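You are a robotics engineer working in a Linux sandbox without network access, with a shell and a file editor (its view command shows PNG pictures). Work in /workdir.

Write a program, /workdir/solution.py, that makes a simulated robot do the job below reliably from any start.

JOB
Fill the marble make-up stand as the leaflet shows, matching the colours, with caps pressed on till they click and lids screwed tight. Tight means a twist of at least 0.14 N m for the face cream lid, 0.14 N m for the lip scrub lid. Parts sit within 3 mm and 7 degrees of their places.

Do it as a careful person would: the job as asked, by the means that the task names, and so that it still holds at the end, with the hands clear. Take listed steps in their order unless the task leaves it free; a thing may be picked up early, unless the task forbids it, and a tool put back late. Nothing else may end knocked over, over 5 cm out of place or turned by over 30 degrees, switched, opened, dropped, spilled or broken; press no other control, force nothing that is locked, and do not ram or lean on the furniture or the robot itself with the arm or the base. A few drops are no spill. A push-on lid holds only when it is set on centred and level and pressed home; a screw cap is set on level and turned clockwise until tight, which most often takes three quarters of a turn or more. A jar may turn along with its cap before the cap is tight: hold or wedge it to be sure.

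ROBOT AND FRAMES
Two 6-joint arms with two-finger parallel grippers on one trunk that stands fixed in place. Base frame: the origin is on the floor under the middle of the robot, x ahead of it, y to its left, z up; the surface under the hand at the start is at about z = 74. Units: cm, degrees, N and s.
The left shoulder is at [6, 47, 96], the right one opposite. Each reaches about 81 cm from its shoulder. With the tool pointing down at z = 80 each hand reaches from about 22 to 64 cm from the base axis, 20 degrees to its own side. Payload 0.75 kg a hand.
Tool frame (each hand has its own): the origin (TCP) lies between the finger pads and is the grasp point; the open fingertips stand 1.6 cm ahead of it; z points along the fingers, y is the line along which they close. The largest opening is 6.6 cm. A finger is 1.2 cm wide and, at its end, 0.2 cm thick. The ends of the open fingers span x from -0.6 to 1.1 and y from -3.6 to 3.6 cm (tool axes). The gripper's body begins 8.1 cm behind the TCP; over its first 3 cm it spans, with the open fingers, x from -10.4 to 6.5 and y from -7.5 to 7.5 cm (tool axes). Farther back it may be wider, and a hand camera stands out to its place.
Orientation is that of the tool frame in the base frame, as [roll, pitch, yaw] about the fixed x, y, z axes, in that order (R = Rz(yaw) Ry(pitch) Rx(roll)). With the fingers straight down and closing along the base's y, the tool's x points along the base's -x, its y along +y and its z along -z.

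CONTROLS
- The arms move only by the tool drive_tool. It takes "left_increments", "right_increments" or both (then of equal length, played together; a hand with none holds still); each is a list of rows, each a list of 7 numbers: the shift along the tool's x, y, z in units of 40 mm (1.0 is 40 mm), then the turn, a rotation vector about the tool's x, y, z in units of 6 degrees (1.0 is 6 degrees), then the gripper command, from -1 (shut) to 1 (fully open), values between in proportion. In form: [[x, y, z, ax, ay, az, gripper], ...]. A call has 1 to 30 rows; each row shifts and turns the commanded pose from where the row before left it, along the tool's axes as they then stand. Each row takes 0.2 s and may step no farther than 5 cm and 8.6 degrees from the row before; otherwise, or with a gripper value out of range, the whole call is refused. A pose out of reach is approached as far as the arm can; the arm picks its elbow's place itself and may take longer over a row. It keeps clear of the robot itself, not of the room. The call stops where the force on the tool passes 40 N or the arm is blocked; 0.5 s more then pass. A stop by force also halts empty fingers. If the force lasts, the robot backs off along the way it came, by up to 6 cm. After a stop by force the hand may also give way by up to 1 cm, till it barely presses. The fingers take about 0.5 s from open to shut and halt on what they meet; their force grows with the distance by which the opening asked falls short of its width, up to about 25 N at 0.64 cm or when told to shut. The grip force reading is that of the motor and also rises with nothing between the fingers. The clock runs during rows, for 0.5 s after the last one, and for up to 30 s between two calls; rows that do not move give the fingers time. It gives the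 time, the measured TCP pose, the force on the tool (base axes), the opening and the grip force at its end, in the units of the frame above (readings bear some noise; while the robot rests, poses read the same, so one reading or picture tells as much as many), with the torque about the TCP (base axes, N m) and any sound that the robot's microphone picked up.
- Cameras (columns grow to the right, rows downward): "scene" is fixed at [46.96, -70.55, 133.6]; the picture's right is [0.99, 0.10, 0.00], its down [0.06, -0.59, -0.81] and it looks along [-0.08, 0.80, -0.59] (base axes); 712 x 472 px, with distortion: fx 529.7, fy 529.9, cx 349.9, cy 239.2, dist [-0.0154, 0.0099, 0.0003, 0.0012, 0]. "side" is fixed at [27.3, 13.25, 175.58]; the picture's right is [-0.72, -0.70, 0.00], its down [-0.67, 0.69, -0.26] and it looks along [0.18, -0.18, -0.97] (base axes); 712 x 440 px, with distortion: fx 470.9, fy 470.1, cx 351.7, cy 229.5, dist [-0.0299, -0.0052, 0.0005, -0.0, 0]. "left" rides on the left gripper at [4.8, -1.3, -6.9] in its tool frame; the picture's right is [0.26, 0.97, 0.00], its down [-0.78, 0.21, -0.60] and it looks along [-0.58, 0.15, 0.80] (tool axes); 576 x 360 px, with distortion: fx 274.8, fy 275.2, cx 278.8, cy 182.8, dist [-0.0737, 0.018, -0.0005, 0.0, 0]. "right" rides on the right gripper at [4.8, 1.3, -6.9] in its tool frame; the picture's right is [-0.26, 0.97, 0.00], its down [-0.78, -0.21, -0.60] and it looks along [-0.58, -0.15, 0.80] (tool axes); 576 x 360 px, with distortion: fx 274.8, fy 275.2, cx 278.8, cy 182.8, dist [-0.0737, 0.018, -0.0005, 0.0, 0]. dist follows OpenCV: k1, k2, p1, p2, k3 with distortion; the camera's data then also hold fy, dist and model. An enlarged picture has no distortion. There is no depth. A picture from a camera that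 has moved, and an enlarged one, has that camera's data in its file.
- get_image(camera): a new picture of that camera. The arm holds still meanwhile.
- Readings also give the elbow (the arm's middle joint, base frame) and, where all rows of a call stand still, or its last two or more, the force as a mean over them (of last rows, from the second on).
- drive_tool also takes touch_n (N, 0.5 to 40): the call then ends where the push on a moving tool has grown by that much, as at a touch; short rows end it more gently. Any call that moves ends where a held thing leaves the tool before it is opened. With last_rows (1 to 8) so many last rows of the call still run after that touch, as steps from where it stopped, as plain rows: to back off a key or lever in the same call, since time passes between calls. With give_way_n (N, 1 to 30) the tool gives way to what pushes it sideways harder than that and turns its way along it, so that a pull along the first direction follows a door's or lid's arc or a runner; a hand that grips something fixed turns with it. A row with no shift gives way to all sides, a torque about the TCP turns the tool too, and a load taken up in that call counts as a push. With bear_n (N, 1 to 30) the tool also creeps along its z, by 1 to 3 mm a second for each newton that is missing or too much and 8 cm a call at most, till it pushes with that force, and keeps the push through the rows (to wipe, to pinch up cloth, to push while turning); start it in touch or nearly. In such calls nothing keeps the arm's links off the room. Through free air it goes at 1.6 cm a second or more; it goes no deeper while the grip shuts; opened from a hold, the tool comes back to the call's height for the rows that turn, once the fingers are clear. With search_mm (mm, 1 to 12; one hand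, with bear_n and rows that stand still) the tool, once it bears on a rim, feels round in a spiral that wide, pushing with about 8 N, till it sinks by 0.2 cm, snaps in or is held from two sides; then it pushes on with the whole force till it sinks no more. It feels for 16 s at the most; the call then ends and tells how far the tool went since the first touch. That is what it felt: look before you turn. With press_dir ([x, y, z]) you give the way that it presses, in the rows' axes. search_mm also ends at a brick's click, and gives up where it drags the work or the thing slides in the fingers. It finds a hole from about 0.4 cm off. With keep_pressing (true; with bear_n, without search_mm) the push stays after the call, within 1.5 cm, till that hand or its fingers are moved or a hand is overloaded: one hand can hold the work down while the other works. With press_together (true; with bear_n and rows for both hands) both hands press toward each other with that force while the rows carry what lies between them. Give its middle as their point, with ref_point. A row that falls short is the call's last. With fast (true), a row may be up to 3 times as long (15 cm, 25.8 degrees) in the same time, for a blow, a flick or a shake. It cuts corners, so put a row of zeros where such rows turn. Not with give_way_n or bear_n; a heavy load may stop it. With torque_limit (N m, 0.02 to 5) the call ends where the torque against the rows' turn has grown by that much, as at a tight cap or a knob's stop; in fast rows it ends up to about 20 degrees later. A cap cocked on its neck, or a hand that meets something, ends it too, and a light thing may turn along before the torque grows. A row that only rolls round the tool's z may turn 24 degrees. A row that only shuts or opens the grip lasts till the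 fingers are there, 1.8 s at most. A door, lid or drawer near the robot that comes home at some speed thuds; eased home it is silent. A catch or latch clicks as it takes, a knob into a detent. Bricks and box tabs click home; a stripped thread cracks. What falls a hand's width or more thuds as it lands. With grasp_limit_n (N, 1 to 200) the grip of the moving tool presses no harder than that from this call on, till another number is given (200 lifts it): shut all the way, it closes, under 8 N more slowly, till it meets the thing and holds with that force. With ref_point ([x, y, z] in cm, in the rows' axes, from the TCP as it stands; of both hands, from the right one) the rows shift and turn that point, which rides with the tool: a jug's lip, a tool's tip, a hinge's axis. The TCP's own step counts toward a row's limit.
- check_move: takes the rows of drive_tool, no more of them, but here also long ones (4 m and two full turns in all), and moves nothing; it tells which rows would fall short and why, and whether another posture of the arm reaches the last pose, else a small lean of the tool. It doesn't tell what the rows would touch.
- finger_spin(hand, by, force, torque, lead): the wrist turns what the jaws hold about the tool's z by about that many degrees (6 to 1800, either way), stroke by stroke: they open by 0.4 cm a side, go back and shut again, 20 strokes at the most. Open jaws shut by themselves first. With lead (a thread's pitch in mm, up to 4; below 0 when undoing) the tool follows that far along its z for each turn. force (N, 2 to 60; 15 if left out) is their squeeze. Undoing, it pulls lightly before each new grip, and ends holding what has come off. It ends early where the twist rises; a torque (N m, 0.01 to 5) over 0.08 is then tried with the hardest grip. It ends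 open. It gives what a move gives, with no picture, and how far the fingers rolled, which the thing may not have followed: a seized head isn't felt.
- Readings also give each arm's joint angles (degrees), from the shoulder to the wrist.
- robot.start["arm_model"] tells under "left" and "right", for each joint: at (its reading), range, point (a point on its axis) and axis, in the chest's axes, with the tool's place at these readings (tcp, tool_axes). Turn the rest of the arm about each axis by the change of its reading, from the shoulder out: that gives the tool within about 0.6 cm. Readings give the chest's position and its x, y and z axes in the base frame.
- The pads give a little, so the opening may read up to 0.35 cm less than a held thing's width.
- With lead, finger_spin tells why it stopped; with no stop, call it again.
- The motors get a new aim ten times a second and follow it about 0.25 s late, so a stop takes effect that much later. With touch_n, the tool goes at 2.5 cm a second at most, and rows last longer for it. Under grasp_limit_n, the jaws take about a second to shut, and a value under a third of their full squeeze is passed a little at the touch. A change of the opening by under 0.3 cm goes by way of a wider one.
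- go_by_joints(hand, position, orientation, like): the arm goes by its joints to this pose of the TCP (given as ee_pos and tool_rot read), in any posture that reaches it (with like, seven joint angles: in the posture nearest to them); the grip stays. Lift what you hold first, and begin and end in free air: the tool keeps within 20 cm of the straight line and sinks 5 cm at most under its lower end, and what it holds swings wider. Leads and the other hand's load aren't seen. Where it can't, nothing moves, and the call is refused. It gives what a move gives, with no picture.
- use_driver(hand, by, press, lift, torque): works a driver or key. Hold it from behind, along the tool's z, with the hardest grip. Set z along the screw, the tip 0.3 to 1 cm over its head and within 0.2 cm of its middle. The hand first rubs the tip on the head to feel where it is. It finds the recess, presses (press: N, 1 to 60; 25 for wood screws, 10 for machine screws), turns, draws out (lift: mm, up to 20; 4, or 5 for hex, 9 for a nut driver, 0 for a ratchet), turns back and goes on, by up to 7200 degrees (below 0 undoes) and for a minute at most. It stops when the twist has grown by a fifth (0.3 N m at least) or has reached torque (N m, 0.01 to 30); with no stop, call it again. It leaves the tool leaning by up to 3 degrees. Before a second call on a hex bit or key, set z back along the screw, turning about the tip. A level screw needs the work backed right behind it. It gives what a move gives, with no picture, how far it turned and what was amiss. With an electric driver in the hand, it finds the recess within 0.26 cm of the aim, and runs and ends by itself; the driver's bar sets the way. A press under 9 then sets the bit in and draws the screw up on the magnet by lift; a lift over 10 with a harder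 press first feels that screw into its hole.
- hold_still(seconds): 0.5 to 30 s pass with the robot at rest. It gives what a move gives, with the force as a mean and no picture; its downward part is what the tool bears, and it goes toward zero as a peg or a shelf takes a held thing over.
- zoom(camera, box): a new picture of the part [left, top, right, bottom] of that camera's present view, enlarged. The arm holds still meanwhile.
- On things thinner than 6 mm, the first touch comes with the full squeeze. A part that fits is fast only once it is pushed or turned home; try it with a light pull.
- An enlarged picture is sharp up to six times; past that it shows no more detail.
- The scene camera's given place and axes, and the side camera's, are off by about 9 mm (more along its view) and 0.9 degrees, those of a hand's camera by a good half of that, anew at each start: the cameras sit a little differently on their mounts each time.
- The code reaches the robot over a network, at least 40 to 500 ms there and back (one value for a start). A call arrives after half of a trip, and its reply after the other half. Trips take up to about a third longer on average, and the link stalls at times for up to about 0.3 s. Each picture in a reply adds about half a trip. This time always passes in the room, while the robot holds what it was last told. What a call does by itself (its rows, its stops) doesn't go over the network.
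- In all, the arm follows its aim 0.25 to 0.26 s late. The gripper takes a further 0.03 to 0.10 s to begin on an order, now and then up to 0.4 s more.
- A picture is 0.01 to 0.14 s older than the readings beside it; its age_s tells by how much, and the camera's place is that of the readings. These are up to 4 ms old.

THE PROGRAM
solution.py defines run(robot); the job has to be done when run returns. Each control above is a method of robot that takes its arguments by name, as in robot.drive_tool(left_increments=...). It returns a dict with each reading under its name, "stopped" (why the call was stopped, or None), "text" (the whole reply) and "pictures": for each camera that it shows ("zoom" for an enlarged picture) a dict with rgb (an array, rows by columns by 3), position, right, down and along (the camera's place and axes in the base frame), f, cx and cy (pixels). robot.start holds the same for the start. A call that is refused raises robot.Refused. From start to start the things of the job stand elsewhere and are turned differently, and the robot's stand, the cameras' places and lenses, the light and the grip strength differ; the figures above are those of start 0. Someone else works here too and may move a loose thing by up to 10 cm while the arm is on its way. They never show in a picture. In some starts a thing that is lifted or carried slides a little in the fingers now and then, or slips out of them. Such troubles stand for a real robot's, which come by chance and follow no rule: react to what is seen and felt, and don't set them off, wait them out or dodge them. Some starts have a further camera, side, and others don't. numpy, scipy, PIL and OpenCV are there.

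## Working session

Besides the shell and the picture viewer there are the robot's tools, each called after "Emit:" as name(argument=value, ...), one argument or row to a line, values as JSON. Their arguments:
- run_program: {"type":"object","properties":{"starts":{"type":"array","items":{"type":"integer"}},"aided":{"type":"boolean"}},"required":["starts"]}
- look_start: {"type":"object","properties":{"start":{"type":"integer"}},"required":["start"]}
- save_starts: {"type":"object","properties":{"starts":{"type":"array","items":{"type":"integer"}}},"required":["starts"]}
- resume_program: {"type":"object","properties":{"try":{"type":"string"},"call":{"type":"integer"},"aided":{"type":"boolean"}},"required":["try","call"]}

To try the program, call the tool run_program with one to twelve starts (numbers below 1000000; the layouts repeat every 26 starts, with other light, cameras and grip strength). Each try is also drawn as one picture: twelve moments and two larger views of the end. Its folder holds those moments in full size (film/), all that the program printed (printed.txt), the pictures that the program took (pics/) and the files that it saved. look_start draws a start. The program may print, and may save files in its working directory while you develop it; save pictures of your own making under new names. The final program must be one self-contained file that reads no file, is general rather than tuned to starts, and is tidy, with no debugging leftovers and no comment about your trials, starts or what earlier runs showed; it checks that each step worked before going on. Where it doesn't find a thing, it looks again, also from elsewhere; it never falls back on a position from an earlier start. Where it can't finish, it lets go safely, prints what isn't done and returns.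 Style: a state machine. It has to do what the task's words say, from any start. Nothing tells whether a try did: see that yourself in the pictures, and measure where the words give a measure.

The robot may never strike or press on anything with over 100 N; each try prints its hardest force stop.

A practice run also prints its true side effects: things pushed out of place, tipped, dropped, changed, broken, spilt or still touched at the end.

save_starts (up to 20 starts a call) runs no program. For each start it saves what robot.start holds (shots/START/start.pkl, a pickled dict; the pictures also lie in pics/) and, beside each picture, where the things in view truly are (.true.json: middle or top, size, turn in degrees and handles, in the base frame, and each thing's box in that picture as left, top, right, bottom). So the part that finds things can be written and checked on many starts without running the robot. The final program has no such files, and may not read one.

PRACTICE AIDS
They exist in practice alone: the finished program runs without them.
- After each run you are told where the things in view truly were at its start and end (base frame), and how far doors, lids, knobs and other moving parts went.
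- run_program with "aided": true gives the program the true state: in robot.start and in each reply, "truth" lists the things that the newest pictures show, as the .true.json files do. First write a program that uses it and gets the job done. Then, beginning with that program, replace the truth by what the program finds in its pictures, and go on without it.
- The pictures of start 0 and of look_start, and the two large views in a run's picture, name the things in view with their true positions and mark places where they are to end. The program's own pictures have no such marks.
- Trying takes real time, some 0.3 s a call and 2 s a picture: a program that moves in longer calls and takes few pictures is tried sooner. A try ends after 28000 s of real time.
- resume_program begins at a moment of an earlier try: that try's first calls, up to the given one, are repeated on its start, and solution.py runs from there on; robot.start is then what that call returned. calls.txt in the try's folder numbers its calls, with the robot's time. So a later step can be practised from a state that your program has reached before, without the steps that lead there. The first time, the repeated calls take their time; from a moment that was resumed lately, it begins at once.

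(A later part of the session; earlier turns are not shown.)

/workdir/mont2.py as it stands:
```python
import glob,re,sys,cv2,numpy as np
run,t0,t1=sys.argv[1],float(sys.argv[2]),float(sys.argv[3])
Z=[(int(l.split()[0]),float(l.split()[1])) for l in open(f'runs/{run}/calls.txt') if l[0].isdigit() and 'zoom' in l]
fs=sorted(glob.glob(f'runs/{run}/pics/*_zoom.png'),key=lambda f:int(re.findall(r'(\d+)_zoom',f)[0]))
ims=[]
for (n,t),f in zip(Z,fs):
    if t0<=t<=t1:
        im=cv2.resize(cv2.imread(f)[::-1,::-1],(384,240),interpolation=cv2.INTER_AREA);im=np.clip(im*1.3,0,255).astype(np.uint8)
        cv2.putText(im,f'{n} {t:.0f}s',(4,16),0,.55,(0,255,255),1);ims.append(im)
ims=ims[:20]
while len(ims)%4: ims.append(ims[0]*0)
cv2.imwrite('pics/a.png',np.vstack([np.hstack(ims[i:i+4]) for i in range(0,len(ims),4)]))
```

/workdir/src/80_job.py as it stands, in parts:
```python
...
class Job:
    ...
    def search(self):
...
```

View /workdir/pics/a.png

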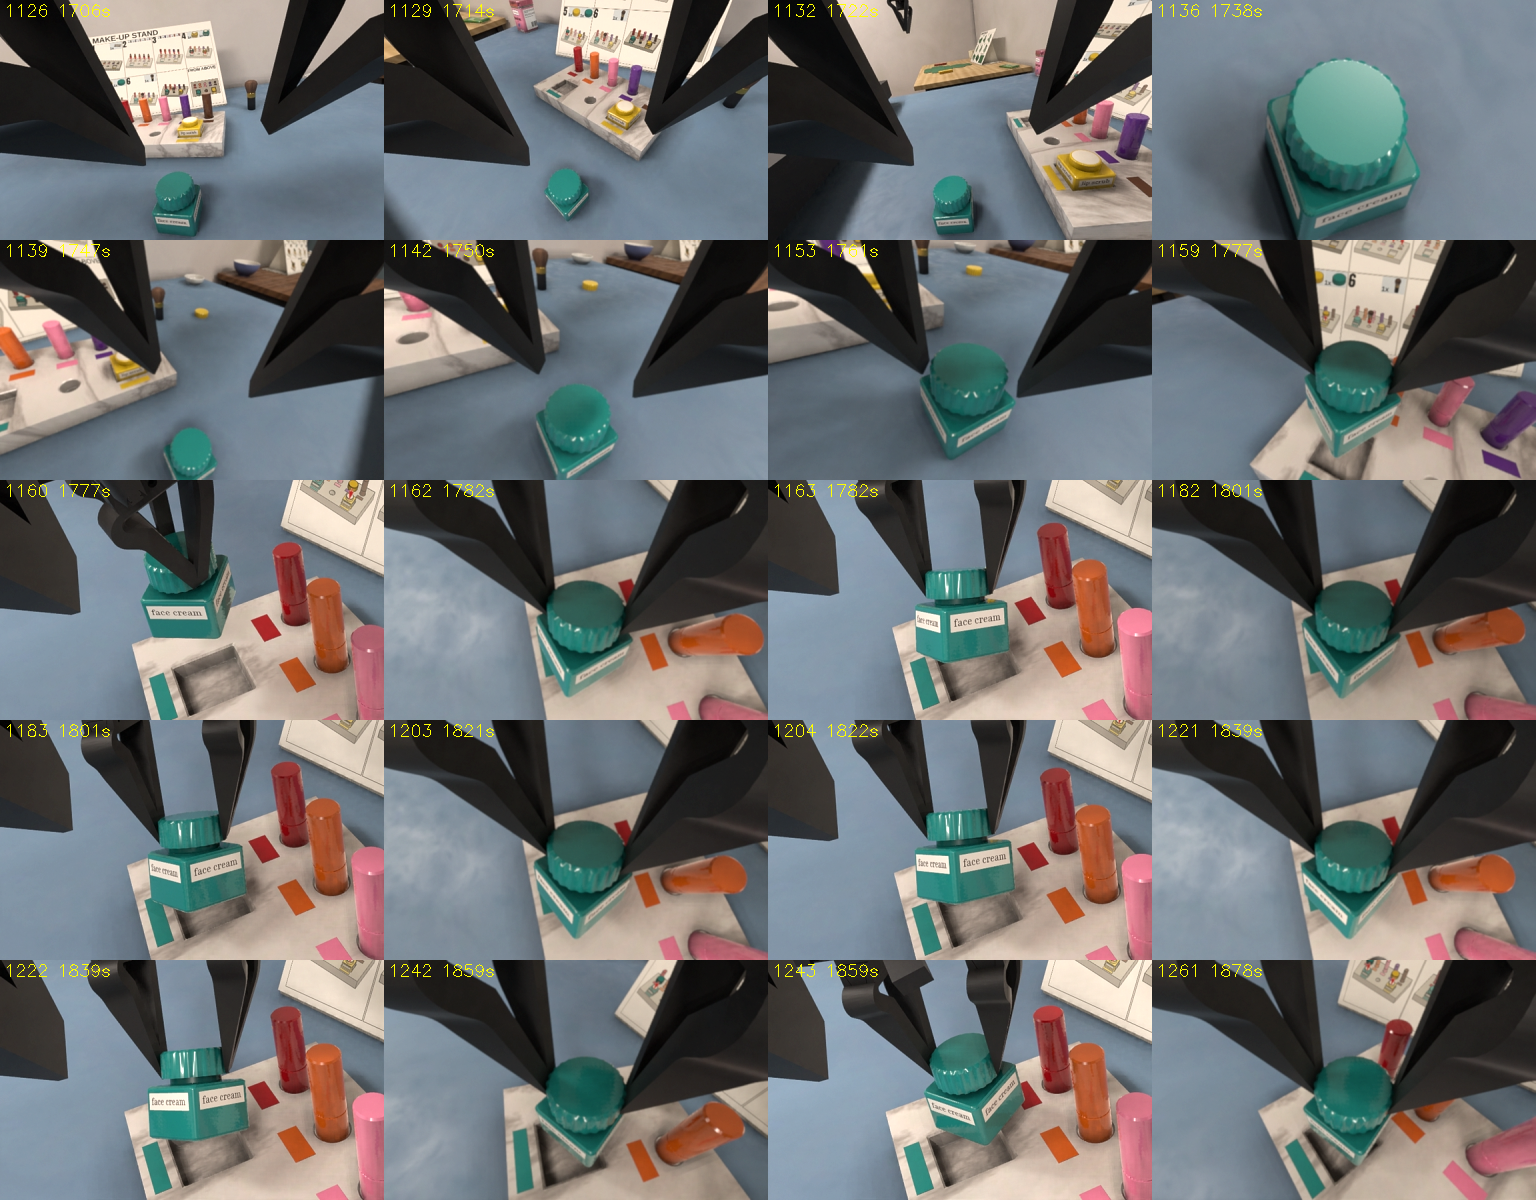

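```bash
cd /workdir && python3 mont2.py 027_start138 1555 1700; grep -h -B1 -A1 "down" runs/02[015]_start*/printed.txt >/dev/null; python3 - <<'EOF'
import glob,re,numpy as np
rows=[]
for f in glob.glob('runs/0[12][0-9]_start*/printed.txt'):
    cur=None
    for l in open(f):
        m=re.search(r'PICK (\w+ \w+|brush) at.*tilt (-?\d+) grip \S+ halt (None|\()',l)
        if m: cur=m.groups()
        m=re.match(r'\s+down \[\s*(\S+)\s+(\S+)\s+(\S+?)\s*\] op \S+ push (\S+) TRUE .* foot (\S+) tilt (\S+)',l)
        if m and cur and cur[0].endswith('lid') and cur[2]=='None': rows.append((float(m[3]),float(m[4]),float(m[5]),float(m[6]),cur[1],f.split('/')[1]))
rows.sort(reverse=True)
print(len(rows));[print(r) for r in rows[:14]];print(np.percentile([r[0] for r in rows],[5,25,50,75,95]))
EOF
```

```text
66
(7.6, 7.2, 79.4, 1.0, '25', '021_start81')
(5.6, 8.2, 79.3, 1.0, '25', '021_start83')
(5.1, 7.9, 78.9, 8.0, '15', '021_start83')
(3.6, 8.9, 79.0, 1.0, '30', '021_start81')
(3.6, 6.6, 79.0, 2.0, '10', '020_start64')
(3.5, 9.5, 79.0, 1.0, '25', '016_start8')
(3.4, 11.2, 79.0, 0.0, '10', '021_start80')
(3.4, 9.4, 79.0, 1.0, '15', '020_start62')
(3.4, 7.6, 79.0, 1.0, '20', '016_start5')
(3.4, 6.7, 79.0, 2.0, '45', '018_start38')
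(3.3, 9.1, 79.0, 1.0, '15', '015_start1')
(3.2, 7.3, 79.0, 2.0, '35', '021_start86')
(3.1, 10.2, 79.0, 1.0, '15', '020_start61')
(3.1, 9.4, 79.0, 1.0, '15', '020_start53')
[2.1   2.3   2.7   3.075 3.6  ]
```

View /workdir/pics/a.png

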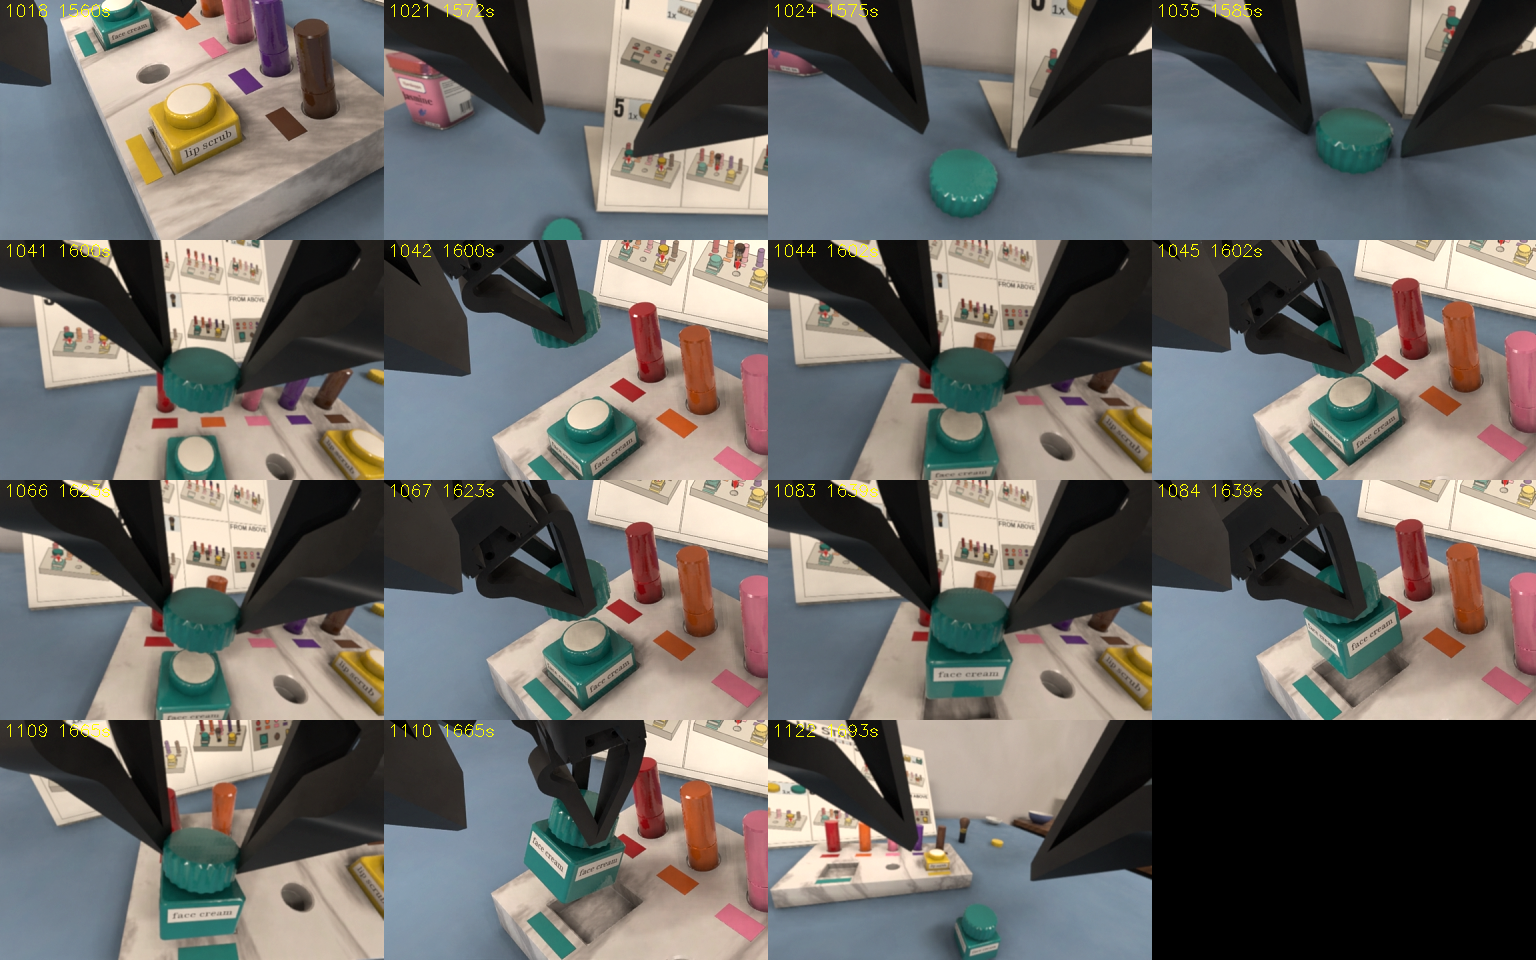

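```bash
cd /workdir && ls && ls src exp runs && cat build.sh && cat src/80_job.py
```

```text
__pycache__
an1.py
an10.py
an11.py
an12.py
an13.py
an14.py
an15.py
an16.py
an17.py
an18.py
an19.py
an2.py
an20.py
an21.py
an22.py
an3.py
an30.py
an31.py
an32.py
an33.py
an4.py
an40.py
an41.py
an42.py
an43.py
an44.py
an45.py
an5.py
an50.py
an51.py
an52.py
an53.py
an6.py
an60.py
an61.py
an62.py
an7.py
an8.py
an9.py
build.sh
cols.pkl
dev.py
ed.py
exp
lg.py
mon.sh
mont.py
mont2.py
o1.txt
o2.txt
old
p60.py
p61.py
p62.py
p63.py
p64.py
p65.py
pics
runs
shots
show.sh
solution.py
src
start0
tab.py
top.npy
unused.py
exp:
base.py
debug.py
e1.py
e2.py
e20.py
e21.py
e22.py
e23.py
e24.py
e3.py
e4.py
e5.py
e5b.py
e6.py
e7.py
e8.py
head.py
inject.py
kin.py
q1.py

runs:
002_start1
003_start1
004_start0
005_start0
005_start4
005_start8
006_start4
007_start4
008_start1
008_start8
009_start1
010_start1
011_start1
012_start1
013_start1
014_start1
015_start1
016_start0
016_start10
016_start11
016_start12
016_start2
016_start3
016_start4
016_start5
016_start6
016_start7
016_start8
016_start9
017_start0
017_start10
017_start11
017_start12
017_start2
017_start4
017_start7
017_start9
018_start26
018_start28
018_start30
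018_start33
018_start35
018_start36
018_start37
018_start38
019_start26
020_start52
020_start53
020_start54
020_start56
020_start58
020_start59
020_start61
020_start62
020_start63
020_start64
021_start78
021_start80
021_start81
021_start83
021_start85
021_start86
021_start88
021_start90
022_start13
022_start14
022_start15
022_start16
022_start17
022_start18
022_start19
022_start20
022_start21
022_start22
024_start39
024_start40
024_start41
024_start42
024_start43
024_start44
024_start45
024_start46
024_start47
024_start48
025_start40
025_start41
025_start48
025_start66
025_start74
025_start92
026_start100
026_start106
026_start110
026_start117
026_start118
026_start123
026_start124
026_start23
026_start24
026_start25
027_start130
027_start131
027_start133
027_start134
027_start135
027_start137
027_start138
027_start139
027_start140
027_start141
027_start142
027_start145

src:
00_head.py
10_geometry.py
20_shapes.py
30_vision.py
40_kinematics.py
50_arm.py
55_stand.py
60_scene.py
65_sighting.py
70_plan.py
80_job.py
#!/bin/bash
cd /workdir
if [ "$1" = final ]; then cat src/*.py | grep -v 'DEBUG\.' > solution.py; else cat exp/head.py src/*.py exp/debug.py "$@" > solution.py; fi
python3 -m py_compile solution.py && wc -l solution.py


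# ------------------------------------------------------------------- the job

TABLE_SPOTS = [(37, 4), (38, 26), (52, 27), (66, 22), (58, 41)]
# Swing, tilt and distance of the first look at something, and of the next ones.
OUTLOOKS = [(10, 5, 34), (45, 20, 30), (-30, 20, 30), (20, 35, 38)]
CLOSE_OUTLOOKS = [(45, 35, 20), (10, 10, 22), (-35, 30, 20)]
# Where later tries at putting a part in aim, beside its measured place.
ASIDE = [(0, 0), (0, 0), (-0.12, 0), (0.12, 0), (0, 0.12), (0, -0.12), (0, 0)]
# How far a part may stay above its seat when it is let go.
SHORT_OF_SEAT = {"lipstick": 0.7, "pot": 1.05, "lid": 0.45, "brush": 0.7}
CLICK_FORCE = 28.0
# Readings of the wrist's twist in N m: with the lid turning freely it shows the wrist's
# friction, about 0.1; the lid is tight where it is 0.14 above that, and twice that is safe.
LID_SNUG, LID_FIRM, LID_TIGHT = 0.17, 0.33, 0.42
USUAL_TURN = 270
MOST_MISHAPS = 80


class State(Enum):
    MEASURE = auto()
    CHOOSE = auto()
    SEARCH = auto()
    EXAMINE = auto()
    PICK = auto()
    CARRY = auto()
    AIM = auto()
    PUT = auto()
    TIGHTEN = auto()
    RELEASE = auto()
    CHECK = auto()
    RECOVER = auto()
    REVISIT = auto()
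    SET_DOWN = auto()
    INSPECT = auto()
    FINISH = auto()


class Job:
    """The state machine: each state has a method of its name that returns the next state."""

    def __init__(self, robot):
        self.arms = [Arm(robot, side) for side in ("left", "right")]
        self.scene = Scene()
        self.part = self.leg = self.held = self.tool = self.failed = None
        self.watching = self.righting = self.secured = False
        self.tries = self.mishaps = self.inspections = 0

    def run(self):
        state = State.MEASURE
        while state:
            try:
                DEBUG.state(self, state)
                state = getattr(self, state.name.lower())()
            except Exception as error:      # whatever went wrong, the hands must end safe
                DEBUG.trouble(error)
                print(f"{state.name.lower()}, {self.part.name if self.part else 'start'}: {error}")
                self.mishaps += 1
                if state is State.FINISH:
                    break
                if state is not State.RECOVER:
                    self.failed = state
                    if self.part:
                        self.part.troubles += 1
                state = State.RECOVER if self.mishaps < MOST_MISHAPS else State.FINISH
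        undone = [part.name for part in self.scene.parts if not part.placed]
        print("Not done: " + ", ".join(undone) if undone else "The stand is filled.")

    # -- helpers

    @property
    def arm(self):
        return self.leg.arm

    @property
    def watcher(self):
        return self.arms[1 - self.arms.index(self.arm)]

    def goal(self):
        return self.scene.goal_of(self.part) if self.leg.halt is None else self.leg.halt

    def entry(self):
        return self.part.size.entry if self.leg.halt is None else 0.0

    def base(self):
        return self.part.base if self.leg.halt is None else None

    def rise(self, arm):
        """Takes a hand straight up out of the way of things."""
        low = apply(arm.pose, hand_points(arm, arm.opening)[0])[:, 2].min()
        if low < TRAVEL_Z:
            arm.slide(arm.within_reach(shifted(arm.pose, UP * (TRAVEL_Z + 1 - low))))

    def rest(self, arm):
        T = frame(tool_axes(0, 0), (32, arm.sign * 46, TABLE_Z + 26))
        if arm.wrist_flipped:
            arm.slide(arm.within_reach(shifted(arm.pose, UP * max(0, TABLE_Z + 26 - arm.pose[2, 3]))))
            arm.unflip(T)
        if norm(arm.pose[:3, 3] - T[:3, 3]) > 4:
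            self.rise(arm)
            arm.travel(T)

    def make_way(self, arm):
        self.rest(self.arms[1 - self.arms.index(arm)])
        if arm.wrist_flipped:
            self.rest(arm)
        self.rise(arm)

    def go_to_look(self, arm, T):
        self.make_way(arm)
        arm.grip = WIDEST
        arm.travel(T)

    def nearer_first(self, point):
        return sorted(self.arms, key=lambda arm: -arm.sign * point[1])

    def view_of(self, arm, point, outlook):
        """A picture of the surroundings of a point, in a list; none where the arm can't get there."""
        T = arm.reachable_gaze(np.asarray(point, float), *outlook)
        if T is None or not has_room(arm, self.scene, T):
            return []
        self.go_to_look(arm, T)
        return [arm.look()]

    def table_views(self, arm, outlook):
        return [v for x, y in TABLE_SPOTS for v in self.view_of(arm, (x, y * arm.sign, TABLE_Z), outlook)]

    def side_views(self, part):
        middle = part.middle(self.scene.goal_of(part))
        return [view for arm in self.arms for view in self.view_of(arm, middle, (20, 30, 24))]

    def calibrate(self, arm):
        """Measures an arm's errors against its fingers and the stand; returns the views of the stand."""
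        scene = self.scene
        for target, swing in itertools.product(((52, 5), (50, 15), (50, -5), (42, 5)), (25, 0)):
            gauge, views = Gauge(arm), []
            arm.travel(arm.reachable_gaze(np.array([*target, TABLE_Z + STAND_HEIGHT]), swing, 12, 38))
            for width in (2.2, WIDEST):
                arm.open_to(width)
                views.append(arm.look())
            if gauge.add_fingers(views):
                arm.register(views[1])
                if gauge.add_first(views[1], scene.colours):
                    break
        else:
            raise Trouble("the stand isn't to be seen")
        for swing, tilt, distance, roll, aside in MEASURING_VIEWS:
            target = apply(gauge.stand(gauge.x), (-aside * arm.sign, -1, STAND_HEIGHT))
            T = arm.reachable_gaze(target, swing, tilt, distance, roll)
            if T is not None:
                arm.travel(T)
                gauge.add(arm.look())
        if len(gauge.views) < 6:
            raise Trouble("too few pictures of the stand agree")
        gauge.refit()
        if scene.stand is None:
            scene.stand = gauge.stand(gauge.x)
        arm.base = scene.stand @ inverse(gauge.stand(gauge.x)) @ arm.base
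        for view in gauge.views:
            arm.register(view)
        return gauge.views

    def verify(self, view, least=LIKE_ENOUGH):
        if not self.scene.confirm([view], self.part, least):
            raise Trouble("it is no longer there")

    def tell_ends(self, part):
        """Makes out which end of a cap or lid is the open one."""
        part.right_way /= 2
        for arm, T, is_top in end_gazes(self.arms, self.scene, part):
            self.go_to_look(arm, T)
            view = arm.look(arm.box_around(part.middle(), 4))
            closed = self.scene.closed(view, part, part.pose if is_top else part.flipped(part.pose))
            part.right_way += closed if is_top else -closed
            if abs(part.right_way) > 0.7:
                break
        if part.right_way < 0:
            part.pose, part.right_way = part.flipped(part.pose), -part.right_way

    def let_go(self, arm, opening):
        """Lowers what a hand holds till it bears on something, and opens the fingers."""
        arm.lower(shifted(arm.pose, -20 * UP), PAD, slack=0.1)
        arm.ease_off()
        arm.open_to(opening)

    def sight(self):
        """Measures how the part sits in the hand and where it is to go."""
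        scene, part, arm, watcher = self.scene, self.part, self.arm, self.watcher
        if not arm.holds_something():
            raise Trouble("it has slipped out")
        low, high = self.goal()[:3, 3] + UP * self.entry(), apply(arm.pose @ self.held, UP * 2)
        views = [arm.look()]
        if self.watching:
            views.append(watcher.look(watcher.box_around((low + high) / 2, max(7, norm(high - low) / 2 + 3))))
        sighting = Sighting(scene, views, part, self.held, self.base())
        shares = sighting.fit()
        if self.leg.halt is None and (shares[0] or 0) < 0.45 and self.watching:
            if not scene.find_stand(watcher.look()):
                raise Trouble("the stand isn't to be seen")
            shares = sighting.fit()
        if (shares[1] or 0) < 0.55:
            sighting.search()
            shares = sighting.fit()
        if (shares[1] or 0) < 0.3:
            raise Trouble("it can't be made out in the fingers")
        self.held = sighting.slipped(sighting.x[3:9])
        if self.leg.halt is None:
            pose = part.base and sighting.base_pose(sighting.x)
            scene.move_stand(sighting.stand(sighting.x))
            if part.base:
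                part.base.pose = pose
        self.tool = self.pose_for_putting(self.tool)

    def pose_for_putting(self, near):
        obstacles = Obstacles(self.scene, self.part, self.base())
        tool = tool_for(self.arm, obstacles, self.part, self.leg.grip, self.held, self.goal(), near)
        if tool is None:
            raise Trouble("it sits too askew in the fingers")
        return tool

    def regrip(self, start, centre):
        """Lets go of a lid on its thread and takes it anew in the pose start."""
        part, arm, grip = self.part, self.arm, self.leg.grip
        arm.open_to(grip.opening)
        turn = wrap(heading(start[:, 1]) - heading(arm.pose[:, 1]))
        miss = untwist(inverse(turned(arm.pose, rot_z(turn), centre)) @ start)
        if abs(turn) < radians(75) and norm(miss[:3]) < 1.2 and norm(miss[3:]) < radians(8):
            arm.slide(shifted(arm.pose, UP * 1.2))
            arm.swing(centre, np.degrees(turn))
        else:
            self.make_way(arm)
            arm.travel(lifted(arm, part, self.goal(), start))
            arm.slide(shifted(start, UP * 2.5))
        if not arm.lower(start, PAD, 0.05) and arm.offset(start, PAD)[2] > 0.45:
            raise Trouble("the fingers meet something")
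        arm.ease_off()
        arm.centre(start, PAD, 0.08, -0.1)
        arm.open_to(0)
        self.held = inverse(arm.pose) @ self.goal()
        if abs(arm.opening - grip.width) > 0.5:
            raise Trouble("the fingers haven't got it")

    def seat_of(self, part, views):
        """The pose in which the views show a part in or just over its place, and whether it is seated."""
        scene, goal = self.scene, self.scene.goal_of(part)
        masks = [scene.clear_for(view, part, goal) for view in views]
        poses = [shifted(goal, UP * z) for z in np.arange(0, part.size.entry + 0.2, 0.3)]
        pose = max(poses, key=lambda pose: scene.likeness(views, part, pose, masks) or 0)
        pose = scene.refine(views, part, pose, 0.1, 0.3, 0.05)
        mark = scene.likeness(views, part, pose, masks)
        off = untwist(inverse(goal) @ pose)
        DEBUG.seat(views, part, pose, mark, off)
        if (mark or 0) < 0.45:
            return None, False
        return pose, norm(off[:2]) < 0.3 and off[2] < 0.25 and lean(pose) < 6

    def next_leg(self):
        """The next move: for the earliest step that isn't done, unless something must be moved out of the way first."""
        arms, scene = self.arms, self.scene
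        todo = [part for part in scene.known() if part.wanted]
        for part in (part for part in todo if part.movable and gets_hemmed_in(arms, scene, part)):
            leg = clearing(arms, scene, part, parking=True) or plan(arms, scene, part, parking=True)
            if leg:
                leg.part.parkings += 1
                return leg
        for kind in STEPS:
            ready = [part for part in todo if part.kind == kind and (part.base is None or part.base.placed)]
            legs = []
            for part in sorted(ready, key=lambda part: part is not self.part):
                legs.append(plan(arms, scene, part))
                if cost_of(legs[-1]) < EASY + 2:
                    break
            for part in ready if cost_of(cheapest(legs)) > STRETCH else ():
                leg = clearing(arms, scene, part)
                if leg:
                    leg.part.parkings += 1
                    return leg
            if any(legs):
                return cheapest(legs)
        return None

    # -- states

    def measure(self):
        scene, stand_views, table_views = self.scene, [], []
        for arm in self.arms:
            self.make_way(arm)
            stand_views += self.calibrate(arm)
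            scene.colours = read_labels(stand_views, scene.stand)
            table_views += self.table_views(arm, OUTLOOKS[0])
        scene.find_leaflet(stand_views + table_views)
        scene.spot(table_views)
        return State.CHOOSE

    def choose(self):
        scene = self.scene
        self.leg = self.held = None
        for part in scene.known():
            if part.doubtful:
                self.part = part
                return State.EXAMINE
        for part in scene.parts:
            if part.pose is None and part.wanted and part.searches < 2 * len(OUTLOOKS):
                self.part = part
                return State.SEARCH
        self.leg = self.next_leg()
        if self.leg is None:
            return State.INSPECT
        self.part = self.leg.part
        return State.PICK

    def search(self):
        scene, part = self.scene, self.part
        outlook = OUTLOOKS[part.searches % len(OUTLOOKS)]
        if part.searches == len(OUTLOOKS):
            part.decoys = []
        part.searches += 1
        arms = self.nearer_first(part.last)
        scene.spot(self.view_of(arms[0], part.last, outlook), fallen=True)
        for arm in arms:
            if part.pose is None:
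                scene.spot(self.table_views(arm, outlook), fallen=True)
        return State.CHOOSE

    def examine(self):
        scene, part = self.scene, self.part
        part.doubtful, middle = False, part.middle()
        near, far = self.nearer_first(middle)
        views = self.view_of(far, middle, (10, 35, 22))
        views += [view for outlook in CLOSE_OUTLOOKS for view in self.view_of(near, middle, outlook)]
        scene.note(part, scene.study(views, part))
        if part.pose is None:
            part.decoys.append(middle)
            return State.CHOOSE
        if part.searches:
            scene.review(views, part)
        part.searches, part.decoys = 0, []
        if part.base:
            self.tell_ends(part)
        return State.CHOOSE

    def pick(self):
        scene, part, arm, grip = self.scene, self.part, self.arm, self.leg.grip
        planned, self.righting = part.pose, part.fallen

        def tool():
            change = part.pose @ inverse(planned)
            if part.kind == "pot" or not plumb(planned):
                return change @ self.leg.pick
            return shifted(self.leg.pick, part.pose[:3, 3] - planned[:3, 3])
        self.make_way(arm)
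        arm.grip = grip.opening
        above = lifted(arm, part, planned, tool())
        arm.travel(arm.within_reach(shifted(above, -3 * above[:3, 2])))
        view = arm.look()
        self.verify(view)
        if scene.update(view, part):
            raise Trouble("things around it have been moved")
        arm.slide(lifted(arm, part, part.pose, tool()))
        arm.slide(shifted(tool(), UP * (part.heights(part.pose)[1] + 2.3 - apply(tool(), PAD)[2])))
        self.verify(arm.look())
        if not arm.lower(tool(), PAD, 0.05) and arm.offset(tool(), PAD)[2] > 0.45:
            scene.note(part, None)
            raise Trouble("the fingers meet something")
        arm.ease_off()
        arm.centre(tool(), PAD, 0.12, -0.1)
        self.verify(arm.look(), 0.3)      # between the fingers it is in their shadow
        arm.open_to(grip.width + 0.2)
        arm.open_to(0)
        DEBUG.hand(self, "shut")
        self.held = inverse(arm.pose) @ part.pose
        self.held[1, 3] -= apply(self.held, UP * grip.height)[1]
        scene.note(part, None)
        if not -0.7 < arm.opening - grip.width < 0.3:
            self.held = None
            raise Trouble("the fingers haven't got it")
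        arm.slide(lifted(arm, part, arm.pose @ self.held, arm.pose))
        return State.CARRY

    def carry(self):
        arm, goal = self.arm, self.goal()
        self.watching = self.secured = False
        self.rest(self.watcher)
        self.tool = self.pose_for_putting(self.leg.put)
        arm.travel(lifted(arm, self.part, goal, self.tool))
        post = lookout(self.watcher, self.scene, arm, goal[:3, 3] + UP * (self.entry() + 2))
        if post is not None:
            self.watcher.grip = WIDEST
            self.watcher.travel(post)
            self.watching = True
        self.sight()
        self.tries = 0
        return State.AIM

    def aim(self):
        self.arm.slide(shifted(self.tool, UP * (self.entry() + 2.2)))
        self.sight()
        return State.PUT

    def put(self):
        part, arm, entry, foot = self.part, self.arm, self.entry(), self.held[:3, 3]
        tool = shifted(self.tool, (*ASIDE[self.tries], 0))
        if arm.offset(tool, foot)[2] < entry + 1.2 or norm(arm.offset(tool, foot)[:2]) > 1:
            arm.slide(shifted(tool, UP * (entry + 2.2)))
        arm.heard = ""
        arm.lower(tool, foot, entry + 0.35)
        if self.leg.halt is None:
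            arm.centre(tool, foot, 0.07, entry + 0.1)
        DEBUG.hand(self, "gate")
        arm.lower(tool, foot, entry - 0.3)
        arm.lower(tool, foot, -0.6, slack=0.1)
        short = arm.offset(tool, foot)[2]
        DEBUG.hand(self, "down")
        if self.leg.halt is not None:
            done = short < 0.35
        elif part.kind == "cap":
            while short < 0.6 and arm.push < CLICK_FORCE and not arm.clicked() and arm.offset(tool, foot)[2] > -0.5:
                arm.nudge(tool, foot, 0.3, slack=0.05)
            DEBUG.hand(self, "pressed")
            done = arm.clicked()
        else:
            done = short < SHORT_OF_SEAT[part.kind]
        arm.ease_off()
        self.secured = done
        if done:
            return State.TIGHTEN if part.kind == "lid" and self.leg.halt is None else State.RELEASE
        self.tries += 1
        if self.tries == len(ASIDE):
            raise Trouble("it doesn't go in")
        arm.slide(shifted(arm.pose, UP * (entry + 3.5 - short)))
        return State.AIM

    def tighten(self):
        part, arm, goal = self.part, self.arm, self.goal()
        obstacles, centre = Obstacles(self.scene, part, part.base), goal[:3, 3]
        start, stroke = stroke_for(arm, obstacles, part, shifted(goal, UP * 0.15))
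        if start is None:
            raise Trouble("there is no room for turning it")
        self.rest(self.watcher)
        self.watching = self.secured = False
        left = free_turn(arm, obstacles, self.leg.grip, centre) if arm.holds_something() else 0
        total = firm = wary = 0
        while not self.secured and total < 1100:
            if left <= 0:
                self.regrip(start, centre)
                left = stroke
            step = min(left, 3 if arm.roll_torque > LID_SNUG or total < wary else 10)
            arm.swing(centre, -step)
            left, total, firm = left - step, total + step, firm + step * (arm.roll_torque > LID_FIRM)
            DEBUG.turn(self, total)
            if arm.roll_torque > LID_TIGHT or firm > 45:
                # A lid that feels tight too soon has to feel so again in a new grip.
                self.secured = total > USUAL_TURN or total <= wary
                left, firm, wary = 0, 0, total + 15
                arm.swing(centre, 1.5)
        if self.secured:
            return State.RELEASE
        part.troubles += 1
        return State.SET_DOWN

    def release(self):
        part, arm, pose, home = self.part, self.arm, self.goal(), self.leg.halt is None
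        arm.open_to(self.leg.grip.opening)
        self.held = None
        self.scene.note(part, pose, placed=home)
        part.doubtful = self.righting and not home
        part.troubles += not home
        arm.slide(lifted(arm, part, pose, arm.pose))
        DEBUG.hand(self, "away")
        return State.CHECK if home else State.CHOOSE

    def check(self):
        scene, part, watcher = self.scene, self.part, self.watcher
        pose, seated = None, False
        if self.watching:
            pose, seated = self.seat_of(part, [watcher.look(watcher.box_around(part.middle(), 7))])
        if not seated:
            pose, seated = self.seat_of(part, self.side_views(part))
        if seated and (self.secured or not part.base):
            return State.CHOOSE
        scene.note(part, pose)
        if part.base and self.secured and pose is not None:
            part.troubles = MOST_TROUBLES     # lifting it would pull its base out
        raise Trouble("it isn't seated")

    def recover(self):
        scene, part = self.scene, self.part
        if scene.leaflet is None:
            return State.MEASURE if self.mishaps < 3 else State.FINISH
        if self.leg is None:
            return State.CHOOSE
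        arm, on_thread = self.arm, self.failed is State.TIGHTEN
        part.shunned.append((arm, self.leg.pick if self.failed is State.PICK else self.leg.put))
        if self.held is not None and arm.holds_something() and not on_thread:
            return State.SET_DOWN
        arm.open_to(self.leg.grip.opening)
        self.rise(arm)
        if on_thread and part.wanted:
            return State.REVISIT
        if self.held is None:
            return State.CHOOSE
        self.held, part.last = None, apply(arm.pose, PAD) * (1, 1, 0) + UP * TABLE_Z
        if self.leg.halt is None and norm((part.last - self.goal()[:3, 3])[:2]) < 3:
            scene.note(part, self.goal(), placed=True)
            return State.CHECK
        return State.CHOOSE

    def revisit(self):
        views = self.side_views(self.part)
        pose, _ = self.seat_of(self.part, views)
        if pose is not None and lean(pose) < 6:
            return State.TIGHTEN
        if not self.seat_of(self.part.base, views)[1]:
            self.scene.note(self.part.base, None)
        return State.CHOOSE

    def set_down(self):
        scene, part, arm, grip = self.scene, self.part, self.arm, self.leg.grip
        arm.ease_off()
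        arm.slide(lifted(arm, part, arm.pose @ self.held, arm.pose))
        self.rest(self.watcher)
        self.watching, obstacles = False, Obstacles(scene, part)
        as_held = [part.resting((arm.pose @ self.held)[:3, :3], spot) for spot in free_spots(scene, part, False)]
        for halt in halts(scene, part, fallen=True) + as_held:
            tool = tool_for(arm, obstacles, part, grip, self.held, halt, arm.pose)
            if tool is not None:
                arm.travel(lifted(arm, part, halt, tool))
                arm.slide(shifted(tool, UP * 3.5))
                break
        self.let_go(arm, grip.opening)
        scene.note(part, arm.pose @ self.held)
        self.held, part.doubtful = None, True
        self.rise(arm)
        return State.CHOOSE

    def inspect(self):
        scene = self.scene
        self.part = None
        self.inspections += 1
        middle = apply(scene.stand, UP * STAND_HEIGHT)
        views = [v for arm in self.arms for swing in (0, 35) for v in self.view_of(arm, middle, (swing, 25, 30))]
        amiss = False
        for part in scene.parts:
            mark = scene.shown(views, part, part.pose) if part.placed else None
            DEBUG.say("final", part.name, mark)
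            if mark is not None and mark < 0.3:
                scene.note(part, None)
                amiss = True
        return State.CHOOSE if amiss and self.inspections < 3 else State.FINISH

    def finish(self):
        for arm in self.arms:
            if arm.holds_something():
                self.let_go(arm, min(WIDEST, arm.opening + 1.4))
        for arm in self.arms:
            self.rest(arm)


def run(robot):
    Job(robot).run()
```

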